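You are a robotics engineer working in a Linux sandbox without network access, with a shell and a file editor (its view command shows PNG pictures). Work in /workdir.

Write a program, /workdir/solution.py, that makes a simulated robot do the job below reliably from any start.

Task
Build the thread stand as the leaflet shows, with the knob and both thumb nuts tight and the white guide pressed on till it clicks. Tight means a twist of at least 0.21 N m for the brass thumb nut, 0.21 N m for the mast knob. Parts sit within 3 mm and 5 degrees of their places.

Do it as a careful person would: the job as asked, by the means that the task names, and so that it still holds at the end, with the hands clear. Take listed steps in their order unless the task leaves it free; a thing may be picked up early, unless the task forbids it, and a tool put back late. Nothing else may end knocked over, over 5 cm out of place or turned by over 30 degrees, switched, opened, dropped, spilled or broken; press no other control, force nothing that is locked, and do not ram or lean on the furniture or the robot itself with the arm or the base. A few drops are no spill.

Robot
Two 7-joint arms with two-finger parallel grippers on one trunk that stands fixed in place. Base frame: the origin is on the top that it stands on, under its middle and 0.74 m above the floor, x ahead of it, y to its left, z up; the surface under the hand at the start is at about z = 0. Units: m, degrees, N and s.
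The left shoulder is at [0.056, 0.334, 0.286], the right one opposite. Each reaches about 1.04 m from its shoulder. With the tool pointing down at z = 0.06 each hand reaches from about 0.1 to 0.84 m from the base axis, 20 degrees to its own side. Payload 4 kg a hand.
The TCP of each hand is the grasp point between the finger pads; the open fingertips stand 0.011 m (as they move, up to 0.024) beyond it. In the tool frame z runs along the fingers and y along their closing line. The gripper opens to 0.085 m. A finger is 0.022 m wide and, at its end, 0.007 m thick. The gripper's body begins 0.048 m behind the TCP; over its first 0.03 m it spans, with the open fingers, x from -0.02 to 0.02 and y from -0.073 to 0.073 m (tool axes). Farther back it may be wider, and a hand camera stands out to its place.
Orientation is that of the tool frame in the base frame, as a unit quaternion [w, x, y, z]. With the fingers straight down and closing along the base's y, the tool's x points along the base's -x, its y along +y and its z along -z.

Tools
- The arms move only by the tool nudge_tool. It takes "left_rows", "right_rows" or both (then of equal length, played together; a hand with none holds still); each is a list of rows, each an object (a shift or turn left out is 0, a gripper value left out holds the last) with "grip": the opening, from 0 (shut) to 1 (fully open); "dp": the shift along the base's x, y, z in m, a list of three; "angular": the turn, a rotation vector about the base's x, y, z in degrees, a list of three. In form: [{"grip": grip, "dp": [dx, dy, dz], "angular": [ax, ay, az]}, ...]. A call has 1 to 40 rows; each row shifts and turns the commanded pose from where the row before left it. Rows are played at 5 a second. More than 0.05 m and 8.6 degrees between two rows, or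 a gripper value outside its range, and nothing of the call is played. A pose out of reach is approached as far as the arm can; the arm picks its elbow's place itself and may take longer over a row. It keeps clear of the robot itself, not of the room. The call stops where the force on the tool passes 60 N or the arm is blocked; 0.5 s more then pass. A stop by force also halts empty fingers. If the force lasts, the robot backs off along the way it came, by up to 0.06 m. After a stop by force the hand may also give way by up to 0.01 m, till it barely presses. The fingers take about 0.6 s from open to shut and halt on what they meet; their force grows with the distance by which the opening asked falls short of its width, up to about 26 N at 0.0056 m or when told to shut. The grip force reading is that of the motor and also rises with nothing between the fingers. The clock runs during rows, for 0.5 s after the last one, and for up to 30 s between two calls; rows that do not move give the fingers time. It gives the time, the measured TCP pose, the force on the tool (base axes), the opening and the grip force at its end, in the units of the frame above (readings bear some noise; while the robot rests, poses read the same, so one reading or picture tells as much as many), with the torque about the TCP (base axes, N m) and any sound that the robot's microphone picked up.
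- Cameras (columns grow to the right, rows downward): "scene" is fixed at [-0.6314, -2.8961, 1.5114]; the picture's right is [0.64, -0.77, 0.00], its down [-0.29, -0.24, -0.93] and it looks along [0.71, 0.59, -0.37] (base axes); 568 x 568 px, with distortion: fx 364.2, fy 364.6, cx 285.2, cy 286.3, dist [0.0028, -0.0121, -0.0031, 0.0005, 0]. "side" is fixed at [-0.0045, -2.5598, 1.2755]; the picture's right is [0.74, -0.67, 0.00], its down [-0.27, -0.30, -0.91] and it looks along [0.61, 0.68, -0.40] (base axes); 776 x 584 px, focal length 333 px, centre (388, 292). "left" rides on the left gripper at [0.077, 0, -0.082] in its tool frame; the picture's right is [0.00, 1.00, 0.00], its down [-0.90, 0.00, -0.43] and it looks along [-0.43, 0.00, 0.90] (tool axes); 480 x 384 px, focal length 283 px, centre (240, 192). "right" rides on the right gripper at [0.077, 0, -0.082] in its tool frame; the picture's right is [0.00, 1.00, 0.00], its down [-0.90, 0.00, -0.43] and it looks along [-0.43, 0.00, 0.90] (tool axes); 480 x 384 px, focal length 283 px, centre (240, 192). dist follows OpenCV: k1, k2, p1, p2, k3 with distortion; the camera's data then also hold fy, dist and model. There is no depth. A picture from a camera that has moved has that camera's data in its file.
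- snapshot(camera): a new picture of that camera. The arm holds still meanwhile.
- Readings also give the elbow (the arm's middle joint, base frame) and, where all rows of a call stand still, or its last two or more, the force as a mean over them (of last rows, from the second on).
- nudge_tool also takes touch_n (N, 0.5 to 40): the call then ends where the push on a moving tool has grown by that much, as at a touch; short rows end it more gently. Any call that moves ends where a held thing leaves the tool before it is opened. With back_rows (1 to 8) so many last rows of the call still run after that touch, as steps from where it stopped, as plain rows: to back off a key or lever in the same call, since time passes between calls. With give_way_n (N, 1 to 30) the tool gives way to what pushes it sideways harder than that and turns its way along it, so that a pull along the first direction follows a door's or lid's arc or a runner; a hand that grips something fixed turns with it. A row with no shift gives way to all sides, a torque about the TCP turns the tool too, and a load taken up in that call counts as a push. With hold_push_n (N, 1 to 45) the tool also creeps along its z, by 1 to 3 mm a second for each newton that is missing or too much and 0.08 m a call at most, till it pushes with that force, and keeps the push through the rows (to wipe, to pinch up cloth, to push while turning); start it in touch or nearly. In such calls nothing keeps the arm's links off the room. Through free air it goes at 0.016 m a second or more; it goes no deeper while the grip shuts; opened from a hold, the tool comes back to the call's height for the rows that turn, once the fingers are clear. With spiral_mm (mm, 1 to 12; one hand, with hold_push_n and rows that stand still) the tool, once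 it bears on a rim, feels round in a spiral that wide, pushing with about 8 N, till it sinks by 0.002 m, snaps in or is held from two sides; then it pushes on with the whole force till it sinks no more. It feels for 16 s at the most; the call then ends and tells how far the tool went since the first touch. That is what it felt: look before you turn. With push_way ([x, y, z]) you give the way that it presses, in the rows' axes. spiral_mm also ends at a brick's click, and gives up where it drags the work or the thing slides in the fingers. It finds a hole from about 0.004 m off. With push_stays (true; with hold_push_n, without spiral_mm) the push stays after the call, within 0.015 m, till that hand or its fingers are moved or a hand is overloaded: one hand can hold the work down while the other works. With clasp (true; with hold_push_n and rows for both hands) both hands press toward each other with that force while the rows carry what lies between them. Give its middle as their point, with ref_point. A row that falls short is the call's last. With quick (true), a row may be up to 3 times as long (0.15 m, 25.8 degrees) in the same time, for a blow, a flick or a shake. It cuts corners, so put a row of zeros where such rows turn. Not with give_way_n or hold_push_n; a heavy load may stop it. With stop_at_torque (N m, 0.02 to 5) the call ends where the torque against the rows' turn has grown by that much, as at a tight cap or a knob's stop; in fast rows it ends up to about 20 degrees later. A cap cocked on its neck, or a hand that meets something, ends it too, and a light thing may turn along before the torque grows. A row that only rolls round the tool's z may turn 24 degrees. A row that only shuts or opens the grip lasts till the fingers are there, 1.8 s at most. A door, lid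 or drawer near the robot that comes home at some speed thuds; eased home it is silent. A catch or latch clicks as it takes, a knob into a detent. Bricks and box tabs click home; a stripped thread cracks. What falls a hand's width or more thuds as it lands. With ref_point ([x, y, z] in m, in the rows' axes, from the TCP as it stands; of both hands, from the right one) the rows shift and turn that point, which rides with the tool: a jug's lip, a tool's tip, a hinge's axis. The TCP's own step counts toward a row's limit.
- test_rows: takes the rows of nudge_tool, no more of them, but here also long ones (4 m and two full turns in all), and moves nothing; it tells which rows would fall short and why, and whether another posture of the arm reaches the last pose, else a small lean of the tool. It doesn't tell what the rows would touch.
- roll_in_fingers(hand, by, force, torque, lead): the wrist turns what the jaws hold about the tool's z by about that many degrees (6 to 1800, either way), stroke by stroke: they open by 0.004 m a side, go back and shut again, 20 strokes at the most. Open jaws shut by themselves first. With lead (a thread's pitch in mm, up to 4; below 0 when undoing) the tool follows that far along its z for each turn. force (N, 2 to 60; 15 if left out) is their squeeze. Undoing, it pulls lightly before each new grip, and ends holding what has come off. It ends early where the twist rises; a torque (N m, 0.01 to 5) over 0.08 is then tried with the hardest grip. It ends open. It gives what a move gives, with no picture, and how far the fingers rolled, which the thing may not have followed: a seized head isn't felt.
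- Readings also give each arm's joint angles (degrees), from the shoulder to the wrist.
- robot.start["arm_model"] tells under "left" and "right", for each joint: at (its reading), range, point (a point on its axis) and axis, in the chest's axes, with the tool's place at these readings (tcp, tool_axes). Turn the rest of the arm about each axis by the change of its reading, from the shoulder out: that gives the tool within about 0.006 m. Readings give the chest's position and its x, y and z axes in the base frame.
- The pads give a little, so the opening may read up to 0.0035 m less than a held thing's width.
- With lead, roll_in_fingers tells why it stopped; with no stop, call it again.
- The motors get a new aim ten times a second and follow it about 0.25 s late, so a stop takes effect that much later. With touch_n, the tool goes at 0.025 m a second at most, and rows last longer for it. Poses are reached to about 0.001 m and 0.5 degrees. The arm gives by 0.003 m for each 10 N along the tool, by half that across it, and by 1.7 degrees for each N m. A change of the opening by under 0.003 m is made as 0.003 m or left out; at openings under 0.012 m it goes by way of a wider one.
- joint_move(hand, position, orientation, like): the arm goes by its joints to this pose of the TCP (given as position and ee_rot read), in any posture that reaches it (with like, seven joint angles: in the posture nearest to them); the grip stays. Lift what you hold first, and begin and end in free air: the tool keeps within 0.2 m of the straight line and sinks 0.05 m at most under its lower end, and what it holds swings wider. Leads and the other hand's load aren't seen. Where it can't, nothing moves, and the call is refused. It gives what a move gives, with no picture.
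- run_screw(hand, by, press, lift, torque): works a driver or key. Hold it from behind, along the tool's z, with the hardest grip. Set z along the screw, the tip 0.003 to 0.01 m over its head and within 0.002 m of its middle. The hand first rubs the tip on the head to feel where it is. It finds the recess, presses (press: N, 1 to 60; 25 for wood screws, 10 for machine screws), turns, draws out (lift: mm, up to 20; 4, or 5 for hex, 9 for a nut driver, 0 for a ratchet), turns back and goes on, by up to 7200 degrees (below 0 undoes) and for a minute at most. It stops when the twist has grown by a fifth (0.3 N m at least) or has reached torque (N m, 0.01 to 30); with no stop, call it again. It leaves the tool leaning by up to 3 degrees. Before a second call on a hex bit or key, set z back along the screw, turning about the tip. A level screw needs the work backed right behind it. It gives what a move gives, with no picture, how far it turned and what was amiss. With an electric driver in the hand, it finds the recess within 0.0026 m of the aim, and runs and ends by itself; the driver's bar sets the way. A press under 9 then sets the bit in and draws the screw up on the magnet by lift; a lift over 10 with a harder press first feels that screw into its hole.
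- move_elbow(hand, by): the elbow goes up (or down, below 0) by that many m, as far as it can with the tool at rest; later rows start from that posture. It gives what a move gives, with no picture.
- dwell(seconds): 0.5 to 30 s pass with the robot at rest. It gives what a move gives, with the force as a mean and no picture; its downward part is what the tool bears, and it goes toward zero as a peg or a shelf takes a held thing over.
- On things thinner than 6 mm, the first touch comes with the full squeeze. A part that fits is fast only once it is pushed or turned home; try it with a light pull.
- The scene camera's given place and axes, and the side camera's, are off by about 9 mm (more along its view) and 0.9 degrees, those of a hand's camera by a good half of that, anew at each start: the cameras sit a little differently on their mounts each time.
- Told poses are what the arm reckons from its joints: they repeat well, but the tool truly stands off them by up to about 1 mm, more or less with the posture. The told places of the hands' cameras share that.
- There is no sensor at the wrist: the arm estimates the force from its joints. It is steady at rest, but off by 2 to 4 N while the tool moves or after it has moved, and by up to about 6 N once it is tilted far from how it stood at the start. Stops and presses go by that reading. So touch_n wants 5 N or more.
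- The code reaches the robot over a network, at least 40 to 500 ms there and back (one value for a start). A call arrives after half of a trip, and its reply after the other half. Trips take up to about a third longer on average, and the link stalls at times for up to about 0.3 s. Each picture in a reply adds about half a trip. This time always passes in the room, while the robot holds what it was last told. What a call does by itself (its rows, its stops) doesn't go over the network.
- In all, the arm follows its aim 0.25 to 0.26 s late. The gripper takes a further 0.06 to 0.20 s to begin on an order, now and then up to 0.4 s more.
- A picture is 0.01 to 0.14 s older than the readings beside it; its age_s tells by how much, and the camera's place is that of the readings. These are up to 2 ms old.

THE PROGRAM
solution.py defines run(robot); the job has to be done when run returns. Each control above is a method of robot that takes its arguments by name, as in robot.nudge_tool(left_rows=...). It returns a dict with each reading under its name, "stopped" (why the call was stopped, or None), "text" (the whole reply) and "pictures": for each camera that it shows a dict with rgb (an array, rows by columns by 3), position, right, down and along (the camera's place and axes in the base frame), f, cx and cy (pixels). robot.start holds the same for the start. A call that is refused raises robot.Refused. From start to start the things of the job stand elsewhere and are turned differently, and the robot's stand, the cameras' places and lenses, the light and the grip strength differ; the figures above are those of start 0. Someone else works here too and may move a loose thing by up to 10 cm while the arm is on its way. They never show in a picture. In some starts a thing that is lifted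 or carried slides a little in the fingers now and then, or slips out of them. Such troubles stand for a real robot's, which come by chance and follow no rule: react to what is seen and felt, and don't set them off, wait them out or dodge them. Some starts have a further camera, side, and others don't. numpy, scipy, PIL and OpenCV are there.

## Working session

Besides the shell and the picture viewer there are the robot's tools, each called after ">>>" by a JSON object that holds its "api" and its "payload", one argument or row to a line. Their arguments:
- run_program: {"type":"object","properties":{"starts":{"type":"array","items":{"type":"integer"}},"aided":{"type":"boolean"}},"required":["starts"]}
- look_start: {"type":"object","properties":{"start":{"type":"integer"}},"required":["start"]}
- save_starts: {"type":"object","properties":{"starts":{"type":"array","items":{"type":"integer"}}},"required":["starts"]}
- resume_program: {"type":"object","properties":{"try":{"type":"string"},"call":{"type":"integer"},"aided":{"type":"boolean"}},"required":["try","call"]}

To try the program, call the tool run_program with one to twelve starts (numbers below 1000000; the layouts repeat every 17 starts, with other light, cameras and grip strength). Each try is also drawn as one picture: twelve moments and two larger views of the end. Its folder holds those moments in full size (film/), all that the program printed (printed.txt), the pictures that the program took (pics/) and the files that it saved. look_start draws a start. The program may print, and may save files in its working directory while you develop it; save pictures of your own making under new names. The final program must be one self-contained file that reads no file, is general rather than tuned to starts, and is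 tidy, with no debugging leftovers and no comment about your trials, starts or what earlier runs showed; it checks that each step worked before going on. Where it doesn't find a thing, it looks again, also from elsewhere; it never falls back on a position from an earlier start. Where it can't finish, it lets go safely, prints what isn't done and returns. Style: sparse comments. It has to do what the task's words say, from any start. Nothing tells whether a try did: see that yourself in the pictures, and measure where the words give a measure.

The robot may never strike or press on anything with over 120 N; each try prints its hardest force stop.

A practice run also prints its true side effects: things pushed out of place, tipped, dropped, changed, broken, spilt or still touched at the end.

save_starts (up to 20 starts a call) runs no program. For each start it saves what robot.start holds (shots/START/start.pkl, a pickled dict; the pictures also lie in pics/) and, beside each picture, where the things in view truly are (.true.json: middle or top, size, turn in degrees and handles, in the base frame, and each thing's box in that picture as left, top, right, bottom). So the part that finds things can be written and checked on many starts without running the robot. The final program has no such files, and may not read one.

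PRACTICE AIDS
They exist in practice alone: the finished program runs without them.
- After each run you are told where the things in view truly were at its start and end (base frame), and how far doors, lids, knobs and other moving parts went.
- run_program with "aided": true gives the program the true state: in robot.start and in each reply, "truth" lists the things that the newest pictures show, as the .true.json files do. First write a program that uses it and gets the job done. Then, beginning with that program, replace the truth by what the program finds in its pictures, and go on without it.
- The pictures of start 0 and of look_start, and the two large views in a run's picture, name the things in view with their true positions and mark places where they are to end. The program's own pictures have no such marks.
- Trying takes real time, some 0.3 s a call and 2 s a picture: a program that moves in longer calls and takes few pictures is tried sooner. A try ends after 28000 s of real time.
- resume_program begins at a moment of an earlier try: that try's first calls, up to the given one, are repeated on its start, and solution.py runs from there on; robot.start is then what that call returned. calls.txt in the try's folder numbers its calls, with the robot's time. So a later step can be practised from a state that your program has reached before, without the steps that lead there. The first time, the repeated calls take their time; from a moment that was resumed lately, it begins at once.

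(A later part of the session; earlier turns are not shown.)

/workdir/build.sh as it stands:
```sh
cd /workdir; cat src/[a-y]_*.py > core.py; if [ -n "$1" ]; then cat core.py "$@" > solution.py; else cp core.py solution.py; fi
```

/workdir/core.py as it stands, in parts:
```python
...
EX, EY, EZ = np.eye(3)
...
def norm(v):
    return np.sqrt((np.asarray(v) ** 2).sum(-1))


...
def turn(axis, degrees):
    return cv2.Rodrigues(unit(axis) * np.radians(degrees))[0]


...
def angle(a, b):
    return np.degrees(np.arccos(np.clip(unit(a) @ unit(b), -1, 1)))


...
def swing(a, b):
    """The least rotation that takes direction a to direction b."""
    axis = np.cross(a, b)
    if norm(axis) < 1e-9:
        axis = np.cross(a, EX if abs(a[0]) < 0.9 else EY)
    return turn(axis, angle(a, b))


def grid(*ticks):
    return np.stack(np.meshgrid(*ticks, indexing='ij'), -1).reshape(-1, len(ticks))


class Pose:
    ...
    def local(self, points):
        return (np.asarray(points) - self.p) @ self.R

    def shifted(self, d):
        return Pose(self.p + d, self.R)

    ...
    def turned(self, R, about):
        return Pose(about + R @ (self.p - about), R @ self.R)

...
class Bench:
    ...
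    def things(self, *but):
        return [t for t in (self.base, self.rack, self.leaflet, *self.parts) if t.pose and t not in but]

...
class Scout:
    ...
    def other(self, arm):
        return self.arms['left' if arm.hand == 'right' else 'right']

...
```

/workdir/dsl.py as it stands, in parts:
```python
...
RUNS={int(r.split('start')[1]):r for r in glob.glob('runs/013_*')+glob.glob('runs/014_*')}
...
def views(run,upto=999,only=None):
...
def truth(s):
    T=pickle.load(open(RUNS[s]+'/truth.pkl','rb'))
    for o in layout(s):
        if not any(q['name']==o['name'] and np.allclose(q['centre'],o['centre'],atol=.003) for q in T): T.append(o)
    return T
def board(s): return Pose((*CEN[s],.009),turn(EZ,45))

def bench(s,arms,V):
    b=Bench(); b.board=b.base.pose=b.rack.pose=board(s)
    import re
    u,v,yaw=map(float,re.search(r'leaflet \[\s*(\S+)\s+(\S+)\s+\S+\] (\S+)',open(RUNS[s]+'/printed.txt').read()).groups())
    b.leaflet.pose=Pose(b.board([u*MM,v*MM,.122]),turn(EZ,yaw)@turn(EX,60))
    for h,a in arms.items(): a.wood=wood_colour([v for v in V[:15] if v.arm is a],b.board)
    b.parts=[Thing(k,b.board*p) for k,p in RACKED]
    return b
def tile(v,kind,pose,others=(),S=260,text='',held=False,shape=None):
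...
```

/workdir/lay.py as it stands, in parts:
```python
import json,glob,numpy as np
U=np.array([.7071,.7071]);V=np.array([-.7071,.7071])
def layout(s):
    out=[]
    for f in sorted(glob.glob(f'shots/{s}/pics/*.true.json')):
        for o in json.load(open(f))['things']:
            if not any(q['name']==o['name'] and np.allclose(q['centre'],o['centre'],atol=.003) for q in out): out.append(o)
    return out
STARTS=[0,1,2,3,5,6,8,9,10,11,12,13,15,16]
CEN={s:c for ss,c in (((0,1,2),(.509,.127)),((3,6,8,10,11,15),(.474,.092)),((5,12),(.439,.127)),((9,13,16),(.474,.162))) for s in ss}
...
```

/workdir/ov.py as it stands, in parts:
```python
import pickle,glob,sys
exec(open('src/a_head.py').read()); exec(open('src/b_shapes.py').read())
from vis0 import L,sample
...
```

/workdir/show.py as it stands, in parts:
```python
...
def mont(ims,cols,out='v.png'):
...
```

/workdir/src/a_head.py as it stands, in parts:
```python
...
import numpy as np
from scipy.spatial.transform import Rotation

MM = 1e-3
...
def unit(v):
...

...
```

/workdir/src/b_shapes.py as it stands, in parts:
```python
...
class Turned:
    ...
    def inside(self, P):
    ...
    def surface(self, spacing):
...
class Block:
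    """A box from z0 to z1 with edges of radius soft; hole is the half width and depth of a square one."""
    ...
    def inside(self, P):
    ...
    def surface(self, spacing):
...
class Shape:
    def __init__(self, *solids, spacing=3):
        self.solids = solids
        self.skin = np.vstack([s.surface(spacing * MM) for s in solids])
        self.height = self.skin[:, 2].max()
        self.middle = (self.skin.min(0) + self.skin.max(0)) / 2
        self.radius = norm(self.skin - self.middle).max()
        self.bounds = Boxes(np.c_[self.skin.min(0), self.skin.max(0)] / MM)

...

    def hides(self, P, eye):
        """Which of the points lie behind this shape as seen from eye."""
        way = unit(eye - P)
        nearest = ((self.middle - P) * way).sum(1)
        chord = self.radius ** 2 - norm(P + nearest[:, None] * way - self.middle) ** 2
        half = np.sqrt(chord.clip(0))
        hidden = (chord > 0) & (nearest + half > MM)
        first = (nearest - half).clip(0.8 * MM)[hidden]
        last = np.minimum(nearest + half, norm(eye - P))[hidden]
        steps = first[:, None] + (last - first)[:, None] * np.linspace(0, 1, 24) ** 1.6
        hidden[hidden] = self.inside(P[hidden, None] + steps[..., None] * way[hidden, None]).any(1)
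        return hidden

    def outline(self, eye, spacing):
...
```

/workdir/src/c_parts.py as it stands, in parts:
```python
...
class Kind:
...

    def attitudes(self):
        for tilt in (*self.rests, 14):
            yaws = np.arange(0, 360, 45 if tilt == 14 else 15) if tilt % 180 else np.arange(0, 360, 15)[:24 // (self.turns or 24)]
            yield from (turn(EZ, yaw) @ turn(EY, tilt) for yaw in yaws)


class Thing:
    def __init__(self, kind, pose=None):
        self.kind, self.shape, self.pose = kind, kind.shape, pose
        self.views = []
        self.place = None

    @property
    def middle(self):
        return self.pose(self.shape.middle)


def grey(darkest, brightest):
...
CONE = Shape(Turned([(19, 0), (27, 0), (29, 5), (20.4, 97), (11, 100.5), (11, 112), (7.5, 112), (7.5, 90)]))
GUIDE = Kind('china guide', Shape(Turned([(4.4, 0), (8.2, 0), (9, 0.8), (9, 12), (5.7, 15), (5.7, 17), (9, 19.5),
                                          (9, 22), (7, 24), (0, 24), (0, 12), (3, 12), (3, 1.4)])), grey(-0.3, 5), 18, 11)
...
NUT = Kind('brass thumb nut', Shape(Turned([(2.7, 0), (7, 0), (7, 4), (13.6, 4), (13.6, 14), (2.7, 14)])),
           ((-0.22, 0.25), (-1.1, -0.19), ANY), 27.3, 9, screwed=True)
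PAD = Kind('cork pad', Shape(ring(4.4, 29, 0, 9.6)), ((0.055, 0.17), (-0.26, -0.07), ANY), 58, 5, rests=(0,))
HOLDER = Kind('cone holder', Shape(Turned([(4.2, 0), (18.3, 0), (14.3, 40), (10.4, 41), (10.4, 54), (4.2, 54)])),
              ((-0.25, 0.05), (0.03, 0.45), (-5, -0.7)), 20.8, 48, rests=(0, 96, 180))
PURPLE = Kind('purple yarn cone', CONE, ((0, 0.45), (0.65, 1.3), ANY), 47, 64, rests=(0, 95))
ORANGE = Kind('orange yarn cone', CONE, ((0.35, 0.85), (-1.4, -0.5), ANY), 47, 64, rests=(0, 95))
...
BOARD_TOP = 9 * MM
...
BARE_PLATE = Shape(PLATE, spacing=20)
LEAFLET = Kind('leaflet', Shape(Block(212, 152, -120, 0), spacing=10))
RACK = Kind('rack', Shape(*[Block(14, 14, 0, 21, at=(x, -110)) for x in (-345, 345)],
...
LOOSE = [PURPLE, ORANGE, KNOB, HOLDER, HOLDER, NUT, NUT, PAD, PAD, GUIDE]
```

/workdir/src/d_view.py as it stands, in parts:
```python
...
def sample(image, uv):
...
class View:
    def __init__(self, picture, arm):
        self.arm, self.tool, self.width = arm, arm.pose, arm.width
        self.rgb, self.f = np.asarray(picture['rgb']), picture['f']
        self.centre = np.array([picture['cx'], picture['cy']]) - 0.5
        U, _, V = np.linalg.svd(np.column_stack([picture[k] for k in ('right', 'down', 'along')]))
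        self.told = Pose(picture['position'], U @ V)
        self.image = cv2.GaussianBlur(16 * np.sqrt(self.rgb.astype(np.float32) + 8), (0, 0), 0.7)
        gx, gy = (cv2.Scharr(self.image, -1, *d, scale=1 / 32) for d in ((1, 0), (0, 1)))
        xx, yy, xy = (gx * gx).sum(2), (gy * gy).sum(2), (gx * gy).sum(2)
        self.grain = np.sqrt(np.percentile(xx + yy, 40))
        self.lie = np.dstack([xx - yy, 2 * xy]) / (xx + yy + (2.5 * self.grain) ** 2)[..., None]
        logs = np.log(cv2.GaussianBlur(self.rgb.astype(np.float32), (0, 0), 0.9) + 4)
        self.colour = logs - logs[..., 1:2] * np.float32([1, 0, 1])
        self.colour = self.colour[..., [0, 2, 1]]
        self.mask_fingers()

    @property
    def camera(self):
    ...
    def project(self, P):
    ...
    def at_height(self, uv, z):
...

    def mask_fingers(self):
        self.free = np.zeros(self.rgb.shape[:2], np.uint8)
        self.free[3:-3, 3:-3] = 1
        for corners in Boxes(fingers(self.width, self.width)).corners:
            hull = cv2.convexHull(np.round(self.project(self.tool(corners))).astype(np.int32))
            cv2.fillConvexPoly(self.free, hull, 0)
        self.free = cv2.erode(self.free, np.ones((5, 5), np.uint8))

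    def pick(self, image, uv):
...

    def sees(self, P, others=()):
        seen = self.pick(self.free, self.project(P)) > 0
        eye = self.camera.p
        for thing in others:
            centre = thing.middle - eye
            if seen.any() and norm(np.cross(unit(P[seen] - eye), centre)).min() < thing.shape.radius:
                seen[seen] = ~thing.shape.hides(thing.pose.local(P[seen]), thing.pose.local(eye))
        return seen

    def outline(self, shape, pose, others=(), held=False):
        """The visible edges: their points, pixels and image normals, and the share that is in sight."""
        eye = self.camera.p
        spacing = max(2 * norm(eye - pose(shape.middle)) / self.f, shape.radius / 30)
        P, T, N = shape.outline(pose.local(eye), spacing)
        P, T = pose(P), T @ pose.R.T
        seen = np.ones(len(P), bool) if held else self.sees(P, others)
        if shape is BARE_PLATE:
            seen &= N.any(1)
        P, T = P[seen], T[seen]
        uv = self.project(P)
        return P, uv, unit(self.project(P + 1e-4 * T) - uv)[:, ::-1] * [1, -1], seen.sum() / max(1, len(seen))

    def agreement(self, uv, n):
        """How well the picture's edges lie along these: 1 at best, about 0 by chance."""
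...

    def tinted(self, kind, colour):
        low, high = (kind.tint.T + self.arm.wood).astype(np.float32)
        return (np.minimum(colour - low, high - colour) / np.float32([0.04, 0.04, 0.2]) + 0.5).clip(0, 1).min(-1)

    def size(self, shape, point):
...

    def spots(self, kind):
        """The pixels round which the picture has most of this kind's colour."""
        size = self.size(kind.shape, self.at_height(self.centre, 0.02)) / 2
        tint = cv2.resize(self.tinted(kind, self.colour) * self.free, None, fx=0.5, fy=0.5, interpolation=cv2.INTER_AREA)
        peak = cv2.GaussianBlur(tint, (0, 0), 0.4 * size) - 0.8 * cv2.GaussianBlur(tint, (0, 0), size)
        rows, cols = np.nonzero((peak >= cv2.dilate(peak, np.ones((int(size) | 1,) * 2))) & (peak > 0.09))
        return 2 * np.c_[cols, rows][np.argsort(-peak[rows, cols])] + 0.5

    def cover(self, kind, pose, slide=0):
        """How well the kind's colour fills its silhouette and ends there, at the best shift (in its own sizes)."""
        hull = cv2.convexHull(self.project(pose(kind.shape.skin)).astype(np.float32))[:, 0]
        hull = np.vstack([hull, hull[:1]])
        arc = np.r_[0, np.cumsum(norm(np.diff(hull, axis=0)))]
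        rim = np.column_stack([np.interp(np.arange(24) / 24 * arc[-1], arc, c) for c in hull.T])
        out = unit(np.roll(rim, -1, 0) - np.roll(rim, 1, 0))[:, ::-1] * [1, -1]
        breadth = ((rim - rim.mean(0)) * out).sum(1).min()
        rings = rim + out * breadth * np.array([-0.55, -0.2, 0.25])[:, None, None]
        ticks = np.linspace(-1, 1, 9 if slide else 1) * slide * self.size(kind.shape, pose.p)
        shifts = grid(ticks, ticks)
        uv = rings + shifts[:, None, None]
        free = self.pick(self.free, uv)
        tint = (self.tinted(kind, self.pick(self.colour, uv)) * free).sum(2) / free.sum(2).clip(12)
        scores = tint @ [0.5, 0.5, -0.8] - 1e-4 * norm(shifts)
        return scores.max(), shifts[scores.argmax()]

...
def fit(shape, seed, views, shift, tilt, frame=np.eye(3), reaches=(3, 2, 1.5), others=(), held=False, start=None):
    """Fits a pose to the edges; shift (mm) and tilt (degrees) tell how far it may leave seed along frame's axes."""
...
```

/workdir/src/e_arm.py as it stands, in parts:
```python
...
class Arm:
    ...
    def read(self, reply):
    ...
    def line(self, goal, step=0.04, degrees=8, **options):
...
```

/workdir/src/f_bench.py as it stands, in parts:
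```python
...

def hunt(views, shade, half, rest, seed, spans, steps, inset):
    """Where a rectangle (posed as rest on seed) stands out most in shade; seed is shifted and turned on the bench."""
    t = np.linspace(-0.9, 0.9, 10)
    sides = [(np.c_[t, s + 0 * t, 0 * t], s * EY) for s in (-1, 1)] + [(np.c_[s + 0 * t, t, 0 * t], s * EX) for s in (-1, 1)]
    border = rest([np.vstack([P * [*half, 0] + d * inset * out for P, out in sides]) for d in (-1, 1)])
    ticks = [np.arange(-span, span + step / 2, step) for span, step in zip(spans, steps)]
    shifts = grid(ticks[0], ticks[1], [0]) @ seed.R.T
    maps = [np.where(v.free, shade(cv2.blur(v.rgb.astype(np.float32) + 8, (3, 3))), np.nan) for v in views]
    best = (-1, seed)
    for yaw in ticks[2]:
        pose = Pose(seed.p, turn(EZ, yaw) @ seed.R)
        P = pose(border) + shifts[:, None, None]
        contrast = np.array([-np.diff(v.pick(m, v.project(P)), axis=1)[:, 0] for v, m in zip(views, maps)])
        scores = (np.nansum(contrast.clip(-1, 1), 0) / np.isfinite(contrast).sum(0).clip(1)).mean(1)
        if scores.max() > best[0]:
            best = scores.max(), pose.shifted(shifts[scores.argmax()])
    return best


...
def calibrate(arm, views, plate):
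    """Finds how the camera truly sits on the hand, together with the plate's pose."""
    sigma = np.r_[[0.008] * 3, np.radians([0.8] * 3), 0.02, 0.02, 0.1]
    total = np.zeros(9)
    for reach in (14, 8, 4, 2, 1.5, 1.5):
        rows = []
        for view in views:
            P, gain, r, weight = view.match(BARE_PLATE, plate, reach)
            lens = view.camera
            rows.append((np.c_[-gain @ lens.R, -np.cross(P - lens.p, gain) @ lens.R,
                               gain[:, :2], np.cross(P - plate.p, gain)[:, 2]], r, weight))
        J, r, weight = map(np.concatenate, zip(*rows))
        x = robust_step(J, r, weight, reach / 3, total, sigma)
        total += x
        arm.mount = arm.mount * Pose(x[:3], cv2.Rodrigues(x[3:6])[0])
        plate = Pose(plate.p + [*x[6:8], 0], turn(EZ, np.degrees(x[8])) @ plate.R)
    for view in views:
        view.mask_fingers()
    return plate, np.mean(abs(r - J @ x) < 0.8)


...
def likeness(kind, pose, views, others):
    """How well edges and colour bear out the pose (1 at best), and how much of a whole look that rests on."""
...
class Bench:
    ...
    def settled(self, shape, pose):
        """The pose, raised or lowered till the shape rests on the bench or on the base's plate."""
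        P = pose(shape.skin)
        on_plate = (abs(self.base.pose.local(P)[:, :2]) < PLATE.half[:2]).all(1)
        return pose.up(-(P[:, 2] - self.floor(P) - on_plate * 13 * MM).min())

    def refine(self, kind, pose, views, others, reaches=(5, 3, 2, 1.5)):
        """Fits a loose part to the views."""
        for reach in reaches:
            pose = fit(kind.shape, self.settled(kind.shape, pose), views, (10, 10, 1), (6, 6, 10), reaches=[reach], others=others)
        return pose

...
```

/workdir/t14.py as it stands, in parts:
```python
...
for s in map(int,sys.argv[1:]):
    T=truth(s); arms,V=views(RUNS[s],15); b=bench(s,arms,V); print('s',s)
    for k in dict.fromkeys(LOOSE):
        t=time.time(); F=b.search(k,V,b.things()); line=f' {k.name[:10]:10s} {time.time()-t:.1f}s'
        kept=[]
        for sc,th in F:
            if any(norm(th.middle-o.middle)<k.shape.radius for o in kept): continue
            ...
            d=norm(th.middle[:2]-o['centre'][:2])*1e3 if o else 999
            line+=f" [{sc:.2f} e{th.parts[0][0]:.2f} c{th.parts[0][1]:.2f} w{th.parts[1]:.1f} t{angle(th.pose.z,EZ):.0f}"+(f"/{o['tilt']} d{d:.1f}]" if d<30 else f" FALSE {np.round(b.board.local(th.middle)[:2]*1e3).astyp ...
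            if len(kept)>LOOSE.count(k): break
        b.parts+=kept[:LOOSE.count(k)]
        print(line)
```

View /workdir/v.png

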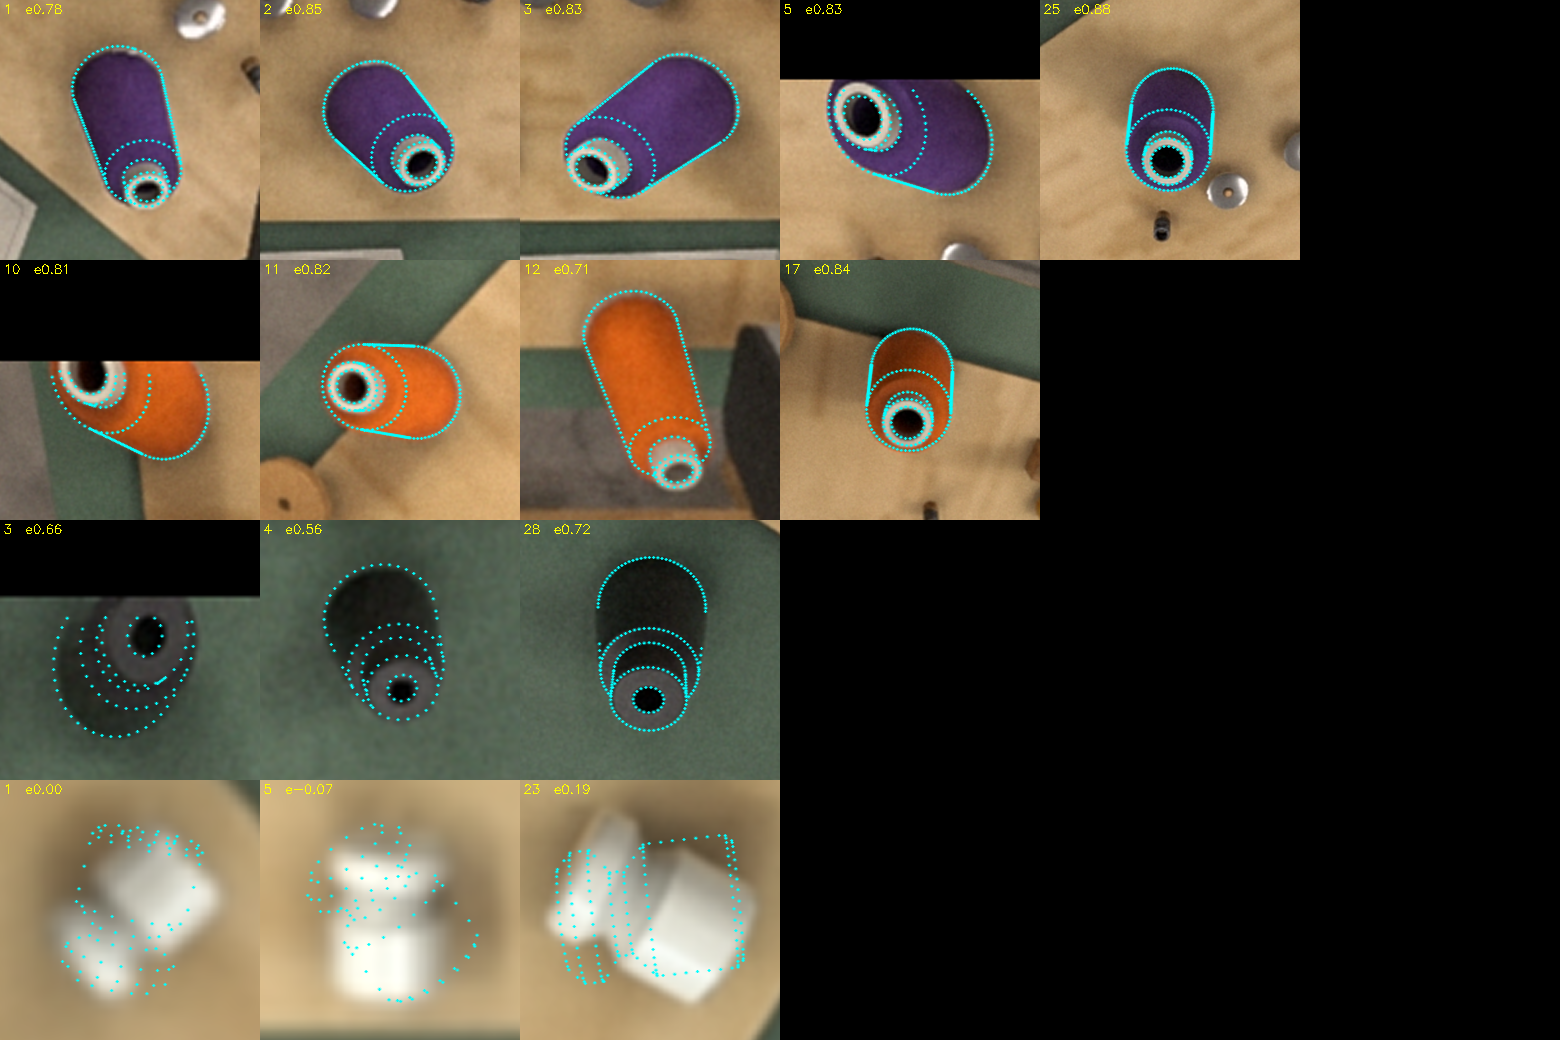

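```bash
cd /workdir && python - <<'E'
s=open('src/f_bench.py').read()
a=s.index("    def refine(self")
s=s[:a]+'''    def refine(self, kind, pose, views, others, leaning):
        """Fits a loose part to the views; unless it is leaning, it keeps its tilt."""
        rest = pose
        for reach in (4, 3, 2, 1.5):
            if not leaning:
                rest = Pose(pose.p, swing(pose.R.T @ EZ, rest.R.T @ EZ).T)
            seed = pose if leaning else pose.turned(swing(pose.R @ rest.R.T @ EZ, EZ), pose(kind.shape.middle))
            pose = fit(kind.shape, self.settled(kind.shape, seed), views, (10, 10, 1), (8, 8, 15) if leaning else (0.7, 0.7, 15),
                       reaches=[reach], others=others, start=pose)
        return pose

    def laid(self, kind, R, view, pixel):
        """The part, turned by R and at rest, with its middle at pixel."""
        height = 0.02
        for _ in range(2):
            pose = self.settled(kind.shape, Pose(view.at_height(pixel, height) - R @ kind.shape.middle, R))
            height = pose(kind.shape.middle)[2]
        return pose

    def guesses(self, kind, view, spot, others):
        """The resting poses in which a part best explains the patch of its colour at spot."""
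        best = []
        for tilt in (*kind.rests, LEANING):
            found = []
            for R in kind.attitudes(tilt):
                pixel = spot + view.cover(kind, self.laid(kind, R, view, spot), 0.4)[1]
                pose = self.laid(kind, R, view, pixel)
                filled = view.cover(kind, pose)[0]
                if filled > 0.25:
                    edges, shift = view.slide(kind.shape, pose, others, 0.25)
                    found.append((edges + filled, self.laid(kind, R, view, pixel + shift), tilt == LEANING))
            found.sort(key=lambda f: -f[0])
            best += found[:1] + [f for f in found if angle(f[1].z, found[0][1].z) > 90][:1]
        return [f[1:] for f in best if f[0] > 0.6 * max(b[0] for b in best)]

    def search(self, kind, views, others):
        """Parts of this kind that the views show apart from the others, the surest first."""
        found = []
        cluster = grid((-1, 0, 1), (-1, 0, 1), [0]) * kind.width / 3
        for view in views:
            for spot in view.spots(kind)[:8]:
                point = view.at_height(spot, BOARD_TOP + min(kind.shape.height, kind.width) / 2)
                u, v, _ = self.board.local(point)
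                known = others + [thing for thing in found if thing.score > SURE]
                if -0.65 < u < 0.52 and -0.32 < v < 0.45 and view.sees(point + cluster, known).mean() > 0.6:
                    fits = [self.judged(kind, *guess, view, views, others) for guess in self.guesses(kind, view, spot, others)]
                    found += sorted(fits, key=lambda f: -f.score)[:1]
        return sorted(found, key=lambda f: -f.score)

    def judged(self, kind, pose, leaning, view, views, others):
        thing = Thing(kind, pose)
        near = [v for v in views if v is not view and v.sees(thing.middle[None], others)[0]]
        thing.views = [view] + sorted(near, key=lambda v: norm(v.camera.p - pose.p))[:3]
        thing.pose = self.refine(kind, pose, thing.views, others, leaning)
        thing.parts = likeness(kind, thing.pose, thing.views, others)
        thing.score = thing.parts[0] @ [0.7, 0.3] - 0.05 * leaning
        return thing
'''
s=s.replace('''        rest = pose
        for reach in (4, 3, 2, 1.5):
            if not leaning:
                rest = Pose(pose.p, swing(pose.R.T @ EZ, rest.R.T @ EZ).T)
            seed = pose if leaning else pose.turned(swing(pose.R @ rest.R.T @ EZ, EZ), pose(kind.shape.middle))
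''','''        upward = pose.R.T @ EZ
        for reach in (4, 3, 2, 1.5):
            seed = pose if leaning else pose.turned(swing(pose.R @ upward, EZ), pose(kind.shape.middle))
''')
s=s.replace("def hunt(","SURE = 0.5\nLEANING = 14\n\n\ndef hunt(")
open('src/f_bench.py','w').write(s)
s=open('src/c_parts.py').read()
a=s.index("    def attitudes(self)"); b=s.index("class Thing")
s=s[:a]+'''    def attitudes(self, tilt):
        yaws = np.arange(0, 360, 15) if tilt % 180 else np.arange(0, 360 / self.turns, 15) if self.turns else [0]
        return [turn(EZ, yaw) @ turn(EY, tilt) for yaw in yaws[::3 if 0 < tilt < 45 else 1]]


'''+s[b:]
open('src/c_parts.py','w').write(s)
s=open('src/d_view.py').read()
s=s.replace('''    def tinted(self''','''    def slide(self, shape, pose, others, span, held=False):
        """The best agreement as the outline slides by up to span times its size, and that shift."""
        _, uv, n, _ = self.outline(shape, pose, others, held)
        if len(uv) < 8:
            return 0, np.zeros(2)
        reach = min(16, round(span * self.size(shape, pose.p)))
        shifts = grid(*[np.arange(-reach, reach + 1, 1 + reach // 7)] * 2)
        few = slice(None, None, 1 + len(uv) // 120)
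        scores = self.agreement(uv[few] + shifts[:, None], n[few])
        return scores.max(), shifts[scores.argmax()]

    def tinted(self''')
open('src/d_view.py','w').write(s)
s=open('t14.py').read().replace("for sc,th in F:","for th in F:\n            sc=th.score")
open('t14.py','w').write(s)
E
sh build.sh; python t14.py 1 13
```

```text
s 1
 purple yar 0.5s [0.85 e0.87 c0.81 w0.9 t1/0 d0.9]
 orange yar 0.3s [0.80 e0.86 c0.67 w1.0 t0/0 d1.8]
 mast knob  0.6s [0.84 e0.83 c0.86 w1.5 t0/0 d1.3]
 cone holde 2.6s [0.64 e0.63 c0.67 w0.8 t1/0 d0.9] [0.63 e0.52 c0.89 w1.2 t97/97 d0.9] [0.22 e0.16 c0.37 w0.7 t95 FALSE [-487  309]]
 brass thum 1.5s [0.87 e0.82 c0.98 w1.9 t1/0 d1.3] [0.86 e0.81 c0.97 w1.0 t1/0 d0.4]
 cork pad   0.7s [0.94 e0.91 c1.00 w1.0 t0/0 d1.7] [0.93 e0.90 c0.98 w0.8 t1/0 d0.8] [0.09 e0.01 c0.44 w0.1 t18 FALSE [ 461 -293]]
 china guid 13.7s [0.63 e0.48 c0.97 w3.9 t89/90 d0.9] [0.43 e0.35 c0.63 w0.2 t90 FALSE [-249  153]]
s 13
 purple yar 0.7s [0.73 e0.74 c0.69 w1.1 t96/95 d0.7]
 orange yar 0.3s [0.78 e0.82 c0.68 w1.1 t1/0 d0.1]
 mast knob  0.8s [0.85 e0.86 c0.84 w2.8 t1/0 d0.7]
 cone holde 3.8s [0.71 e0.67 c0.81 w1.6 t1/0 d0.4] [0.64 e0.61 c0.88 w1.4 t19/21 d0.4] [0.39 e0.57 c-0.02 w0.1 t95 FALSE [-454  105]]
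 brass thum 1.6s [0.88 e0.83 c0.99 w1.9 t1/0 d0.4] [0.83 e0.76 c0.99 w1.5 t1/0 d0.1] [0.11 e0.18 c0.13 w2.1 t10 FALSE [-239  -95]]
 cork pad   0.7s [0.83 e0.78 c0.95 w1.5 t0/0 d0.7] [0.79 e0.77 c1.00 w1.0 t17/17 d0.2] [0.14 e0.22 c0.11 w0.3 t22 FALSE [-343 -107]]
 china guid 13.2s [0.58 e0.51 c0.74 w1.0 t1/90 d5.8] [0.56 e0.59 c0.49 w0.1 t89 FALSE [ 33 154]]
```

```bash
cd /workdir && cat > t16.py <<'E'
from dsl import *
import cProfile,pstats
s=13
T=truth(s); arms,V=views(RUNS[s],15); b=bench(s,arms,V)
for k in dict.fromkeys(LOOSE[:-1]): b.parts+=b.search(k,V,b.things())[:LOOSE.count(k)]
cProfile.run("F=b.search(GUIDE,V,b.things())",'prof')
pstats.Stats('prof').sort_stats('cumtime').print_stats(12)
ims=[]
for th in F[:9]:
    ims+=[tile(v,GUIDE,th.pose,b.things(),170,f'{th.score:.2f}') for v in th.views[:2]]
mont(ims,9)
E
python t16.py | cut -c1-110 | tail -18
```

```text
   Ordered by: cumulative time
   List reduced from 224 to 12 due to restriction <12>

   ncalls  tottime  percall  cumtime  percall filename:lineno(function)
        1    0.000    0.000   17.159   17.159 {built-in method builtins.exec}
        1    0.000    0.000   17.158   17.158 <string>:1(<module>)
        1    0.002    0.002   17.158   17.158 /workdir/core.py:744(search)
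     3345    0.070    0.000   12.051    0.004 /workdir/core.py:394(outline)
      180    0.005    0.000    9.867    0.055 /workdir/core.py:758(judged)
     5969    0.593    0.000    9.674    0.002 /workdir/core.py:385(sees)
       37    0.014    0.000    7.091    0.192 /workdir/core.py:728(guesses)
      180    0.005    0.000    6.874    0.038 /workdir/core.py:711(refine)
      720    0.027    0.000    6.751    0.009 /workdir/core.py:480(fit)
     1676    0.030    0.000    6.394    0.004 /workdir/core.py:468(match)
    12377    0.721    0.000    5.080    0.000 /workdir/core.py:217(hides)
     1250    0.033    0.000    4.917    0.004 /workdir/core.py:412(slide)
```

View /workdir/v.png

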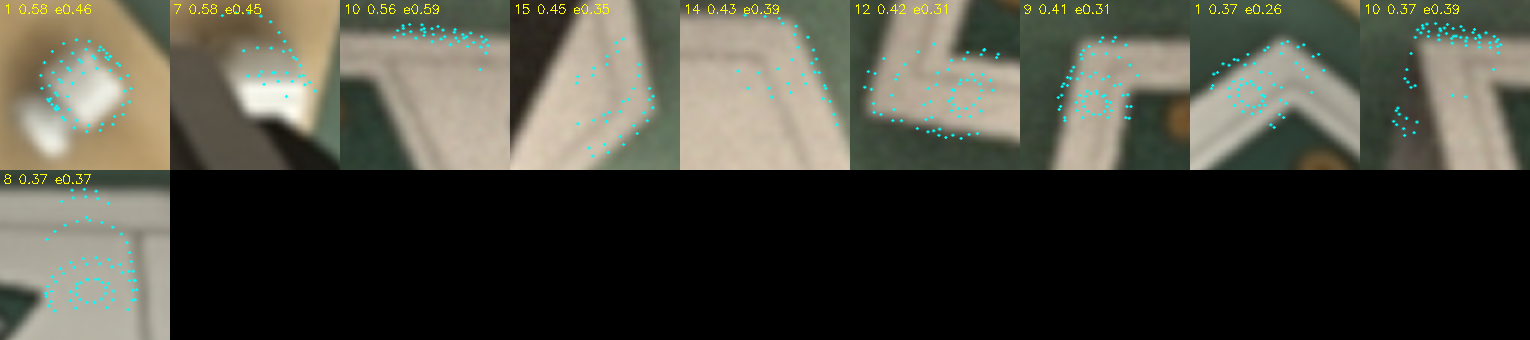

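```bash
cd /workdir && python - <<'E'
s=open('src/b_shapes.py').read()
a=s.index("    def hides(self"); b=s.index("    def outline(self")
s=s[:a]+'''    def hides(self, P, eye):
        """Which of the points lie behind this shape as seen from eye."""
        way = unit(eye - P) + 1e-9
        ends = (self.spans[:, :, None] - P) / way
        firsts, lasts = ends.min(1).max(2).clip(0.8 * MM), np.minimum(ends.max(1).min(2), norm(eye - P))
        hidden = np.zeros(len(P), bool)
        for k in np.nonzero((firsts < lasts).any(1))[0]:
            hit = firsts[k] < lasts[k]
            steps = firsts[k, hit, None] + (lasts - firsts)[k, hit, None] * (np.arange(16) / 16) ** 1.6
            hidden[hit] |= self.solids[k].inside(P[hit, None] + steps[..., None] * way[hit, None]).any(1)
        return hidden

'''+s[b:]
s=s.replace('''        self.skin = np.vstack([s.surface(spacing * MM) for s in solids])
''','''        skins = [s.surface(spacing * MM) for s in solids]
        self.skin = np.vstack(skins)
        self.spans = np.array([(P.min(0), P.max(0)) for P in skins])
        self.hull = self.skin[ConvexHull(self.skin).vertices]
''')
open('src/b_shapes.py','w').write(s)
s=open('src/a_head.py').read().replace("from scipy.spatial.transform","from scipy.spatial import ConvexHull\nfrom scipy.spatial.transform"); open('src/a_head.py','w').write(s)
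s=open('src/d_view.py').read()
a=s.index("    def sees(self"); b=s.index("    def outline(self")
s=s[:a]+'''    def sees(self, P, others=()):
        seen = self.pick(self.free, self.project(P)) > 0
        if seen.any() and others:
            eye = self.camera.p
            middles = np.array([thing.middle for thing in others]) - eye
            misses = (middles ** 2).sum(1) - ((unit(P[seen] - eye) @ middles.T) ** 2).max(0)
            for thing, miss in zip(others, misses):
                if miss < thing.shape.radius ** 2:
                    seen &= ~thing.shape.hides(thing.pose.local(P), thing.pose.local(eye))
        return seen

    def hull(self, shape, pose):
        return cv2.convexHull(self.project(pose(shape.hull)).astype(np.float32))[:, 0]

'''+s[b:]
s=s.replace("hull = cv2.convexHull(self.project(pose(kind.shape.skin)).astype(np.float32))[:, 0]","hull = self.hull(kind.shape, pose)")
s=s.replace('''    def spots(self, kind):
        """The pixels round which the picture has most of this kind's colour."""
''','''    def spots(self, kind, leaflet):
        """The pixels round which the picture has most of this kind's colour."""
        print_free = cv2.fillConvexPoly(self.free.copy(), np.round(self.hull(leaflet.shape, leaflet.pose)).astype(np.int32), 0)
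''').replace("self.tinted(kind, self.colour) * self.free,","self.tinted(kind, self.colour) * print_free,")
s=s.replace('''    @property
    def camera(self):
        return self.told * self.arm.mount

''','').replace('''    def mask_fingers(self):
''','''    def remount(self):
        self.camera = self.told * self.arm.mount

    def mask_fingers(self):
''').replace("        self.mask_fingers()\n","        self.remount()\n        self.mask_fingers()\n")
open('src/d_view.py','w').write(s)
s=open('src/f_bench.py').read()
s=s.replace('''        plate = Pose(plate.p + [*x[6:8], 0]''','''        for view in views:
            view.remount()
        plate = Pose(plate.p + [*x[6:8], 0]''')
s=s.replace("view.spots(kind)[:8]","view.spots(kind, self.leaflet)[:12]")
s=s.replace("P = pose(shape.skin)\n        on_plate","P = pose(shape.skin[::3])\n        on_plate")
s=s.replace("        thing.score = thing.parts[0] @ [0.7, 0.3] - 0.05 * leaning\n","""        core = thing.pose(0.7 * kind.shape.skin[::7] + 0.3 * kind.shape.middle)
        overlap = max(other.shape.inside(other.pose.local(core)).mean() for other in others)
        thing.score = thing.parts[0] @ [0.7, 0.3] - 0.05 * leaning - 2 * overlap
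""")
open('src/f_bench.py','w').write(s)
s=open('src/c_parts.py').read().replace("Block(212, 152, -120, 0)","Block(214, 155, -120, 1)"); open('src/c_parts.py','w').write(s)
s=open('t14.py').read()
s=s.replace("""line+=f" [{sc:.2f} e{th.parts[0][0]:.2f} c{th.parts[0][1]:.2f} w{th.parts[1]:.1f} t{angle(th.pose.z,EZ):.0f}"+(f"/{o['tilt']} d{d:.1f}]" if d<30 else f" FALSE {np.round(b.board.local(th.middle)[:2]*1e3).astype(int)}]")""",
"""t_=angle(th.pose.z,EZ); extra=len(kept)>LOOSE.count(k)
            if extra and sc<.3: break
            line+=f" {sc:.2f}"+((f"(t{t_:.0f}/{o['tilt']} d{d:.0f})" if d>2.5 or abs(t_-o['tilt'])>3.5 else '') if d<30 else f"F{np.round(b.board.local(th.middle)[:2]*1e3).astype(int)}w{th.parts[1]:.1f}")""")
s=s.replace("print('s',s)","line=f's{s}'; t=time.time()").replace("t=time.time(); F=b.search(k,V,b.things()); line=f' {k.name[:10]:10s} {time.time()-t:.1f}s'","F=b.search(k,V,b.things()); line+=' '+k.name.split()[-1 if k.shape is not CONE else 0][:3]").replace("        print(line)","    print(line,f'{time.time()-t:.0f}s')")
open('t14.py','w').write(s)
E
sh build.sh; (python t14.py 1 2 3 5 6 8 9 > o1.txt & python t14.py 10 11 12 13 15 16 > o2.txt; wait); cat o1.txt o2.txt
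```

```text
s1 pur 0.85 ora 0.80 kno 0.84 hol 0.64 0.64 nut 0.87 0.86 pad 0.94 0.93 gui 0.63 0.39F[-636  -39]w0.9 10s
s2 pur 0.76 ora 0.81 kno 0.85 hol 0.73 0.61 nut 0.93 0.89 pad 0.86 0.85 gui 0.64 0.38F[-641  -39]w0.8 11s
s3 pur 0.78 ora 0.80 kno 0.87 hol 0.89 0.62 0.37F[-507  468]w0.2 nut 0.86 0.85 pad 0.85 0.83 gui 0.57 11s
s5 pur 0.78 ora 0.79 kno 0.82(t1/0 d3) hol 0.65 0.63(t0/0 d3) nut 0.88 0.80 pad 0.85(t2/10 d1) 0.84 gui 0.52 0.36F[-586  -92]w0.8 10s
s6 pur 0.80 ora 0.79 kno 0.85 hol 0.73 0.63 nut 0.88F[-354  -36]w1.7 0.73F[221  66]w2.1 pad 0.94 0.85 gui 0.61(t25/88 d3) 0.33F[-581  -39]w0.9 11s
s8 pur 0.83 ora 0.73 kno 0.86 hol 0.76 0.75 0.48F[ 521 -267]w0.2 nut 0.88 0.88 pad 0.88 0.76 gui 0.52 0.38F[-596  -38]w0.8 13s
s9 pur 0.82 ora 0.80 kno 0.85 hol 0.80 0.66 nut 0.88F[ 416 -145]w0.8 0.87 pad 0.95 0.94 gui 0.57 0.32F[-583 -283]w0.3 12s
s10 pur 0.83 ora 0.82 kno 0.87 hol 0.81 0.66 nut 0.90 0.84 pad 0.94 0.88 gui 0.55 0.31F[-586 -283]w0.2 11s
s11 pur 0.75 ora 0.77 kno 0.81 hol 0.76 0.75 0.30F[-496  465]w0.2 nut 0.89 0.84 pad 0.92 0.80 gui 0.53 11s
s12 pur 0.87 ora 0.30(t95/0 d30) kno 0.86 hol 0.66 0.66(t93/87 d2) 0.31F[-418  390]w0.3 nut 0.92 0.88 pad 0.93 0.88 gui 0.56 0.40F[-580  -87]w1.0 13s
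s13 pur 0.72 ora 0.78 kno 0.86 hol 0.72 0.64 nut 0.88 0.83 pad 0.83 0.79 gui 0.59(t1/90 d6) 0.34F[-635  -89]w0.7 11s
s15 pur 0.79 ora 0.79 kno 0.83 hol 0.88 0.65(t5/0 d4) 0.35F[-344  337]w0.3 nut 0.87 0.54(t0/40 d1) pad 0.92 0.83 0.33F[ 482 -290]w0.1 gui 0.54(t2/90 d6) 0.40F[-589  -41]w0.8 11s
s16 pur 0.62(t95/96 d7) ora 0.78 kno 0.84 hol 0.87 0.62 0.52F[ 516 -263]w0.3 nut 0.88F[423 -80]w0.8 0.85 pad 0.92 0.84 gui 0.62(t20/90 d3) 0.37F[ 376 -285]w0.2 11s
```

```bash
cd /workdir && cat > t17.py <<'E'
from dsl import *
ims=[]
for s,k,sel in((12,ORANGE,lambda o:1),(16,PURPLE,lambda o:1),(15,NUT,lambda o:o['tilt']>9),(5,PAD,lambda o:o['tilt']>5)):
    T=truth(s); arms,V=views(RUNS[s]); b=bench(s,arms,V)
    o=[o for o in T if o['name']==k.name and sel(o)][0]
    F=[f for f in b.search(k,V[:15],b.things()) if norm(f.middle-o['centre'])<.05]
    pose=F[0].pose if k is not ORANGE else Pose(np.array(o['centre'])-k.shape.middle)
    near=[v for v in V if v.sees(pose(k.shape.skin[::20]),b.things()).mean()>.1]
    near=[v for v in near if v.number<16][:4]+[v for v in near if v.tag==k.name][:2]
    row=[tile(v,k,pose,b.things(),220) for v in near]; ims+=row+[row[0]*0]*(6-len(row))
mont(ims,6)
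E
python t17.py
```

```text
(no output)
```

View /workdir/v.png

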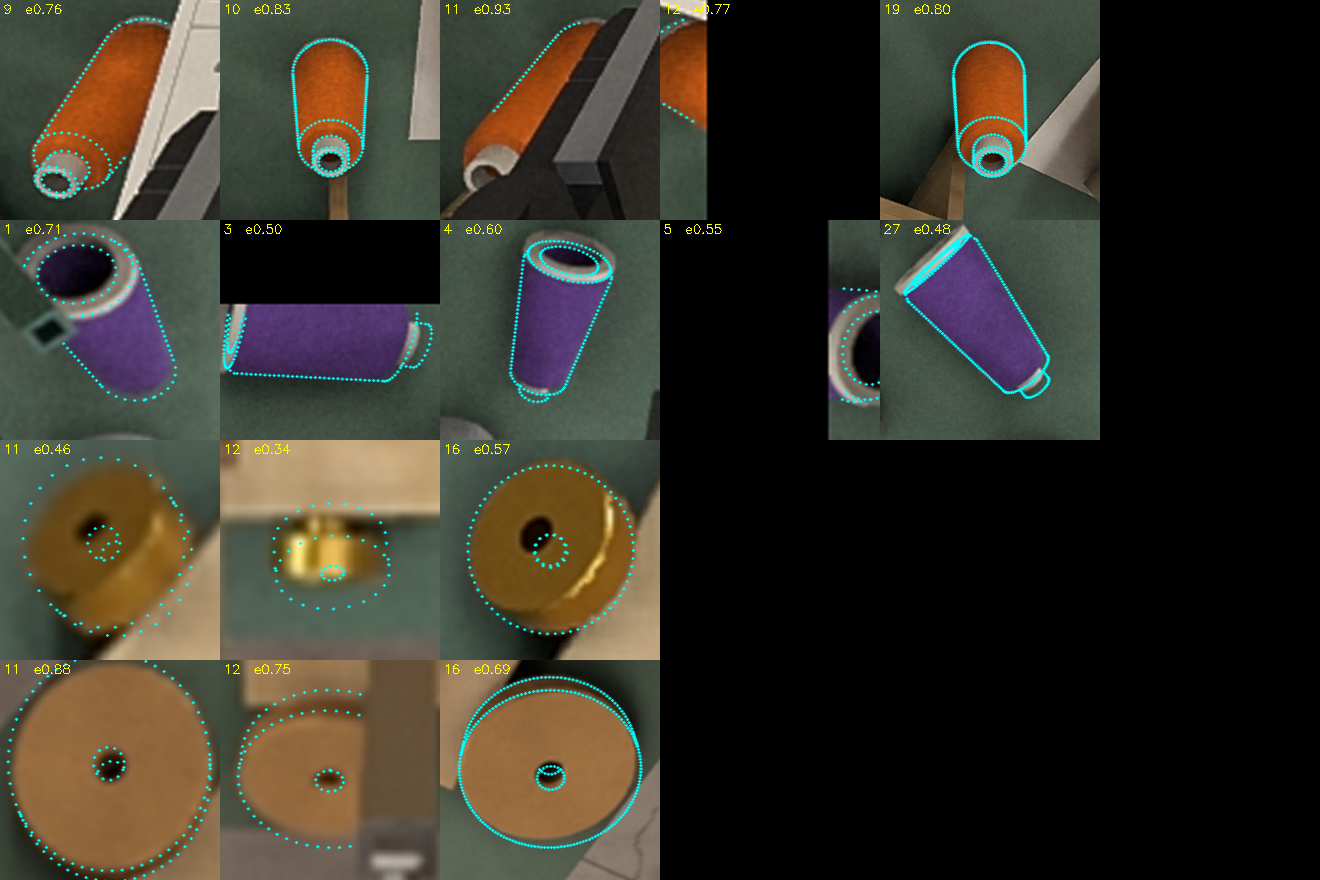

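```bash
cd /workdir && cat > t18.py <<'E'
from dsl import *
ims=[]
for s,k in((16,PURPLE),(13,PURPLE),(1,HOLDER),(16,HOLDER)):
    T=truth(s); arms,V=views(RUNS[s]); b=bench(s,arms,V)
    o=[o for o in T if o['name']==k.name and o['tilt']>80][0]; print(o)
    F=[f for f in b.search(k,V[:15],b.things()) if norm(f.middle-o['centre'])<.05]
    pose=F[0].pose
    if s==16 and k is PURPLE: pose=pose.shifted(-.007*pose.z)
    v=min([v for v in V if v.tag==k.name],key=lambda v:norm(v.camera.p-pose.p))
    pose=fit(k.shape,pose,[v],(2,2,.5),(1,1,3),reaches=(2,1.5))
    # rectify the plane through the axis that faces the camera
    e=unit(np.cross(pose.z,v.camera.p-pose(k.shape.middle))); K=7 if k is PURPLE else 12
    zs=np.arange(-8*K,int(k.shape.height*1e3+8)*K)/K*MM; rs=np.arange(0,(36 if k is PURPLE else 22)*K)/K*MM
    P=pose.p+zs[None,:,None]*pose.z+rs[::-1,None,None]*e
    im=sample(v.rgb[:,:,::-1].astype(np.float32),v.project(P)); im=(255*(im.clip(0)/255)**(.6 if k is HOLDER else 1)).clip(0,255).astype(np.uint8).copy()
    for z in range(0,int(k.shape.height*1e3)+1,10): cv2.line(im,((z+8)*K,im.shape[0]-12),((z+8)*K,im.shape[0]),(0,255,255)); cv2.putText(im,str(z),((z+8)*K+2,im.shape[0]-3),0,.4,(0,255,255))
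    cv2.polylines(im,[np.round(np.c_[(k.shape.solids[0].profile[:,1]/MM+8)*K,im.shape[0]-k.shape.solids[0].profile[:,0]/MM*K]).astype(np.int32)],True,(255,255,0))
    ims.append(im)
mont(ims,2)
E
python t18.py
```

```text
{'name': 'purple yarn cone', 'centre': [0.214, -0.278, 0.024], 'size': [0.058, 0.058, 0.112], 'yaw': 128.0, 'tilt': 96, 'foot_top_z': [-0.011, 0.058]}
{'name': 'purple yarn cone', 'centre': [0.054, -0.12, 0.023], 'size': [0.058, 0.058, 0.112], 'yaw': -61.0, 'tilt': 95, 'foot_top_z': [-0.018, 0.064]}
{'name': 'cone holder', 'centre': [0.568, 0.452, 0.015], 'size': [0.037, 0.035, 0.054], 'yaw': -114.0, 'tilt': 97, 'foot_top_z': [-0.011, 0.042]}
{'name': 'cone holder', 'centre': [0.152, -0.173, 0.015], 'size': [0.037, 0.035, 0.054], 'yaw': 129.0, 'tilt': 97, 'foot_top_z': [-0.005, 0.036]}
```

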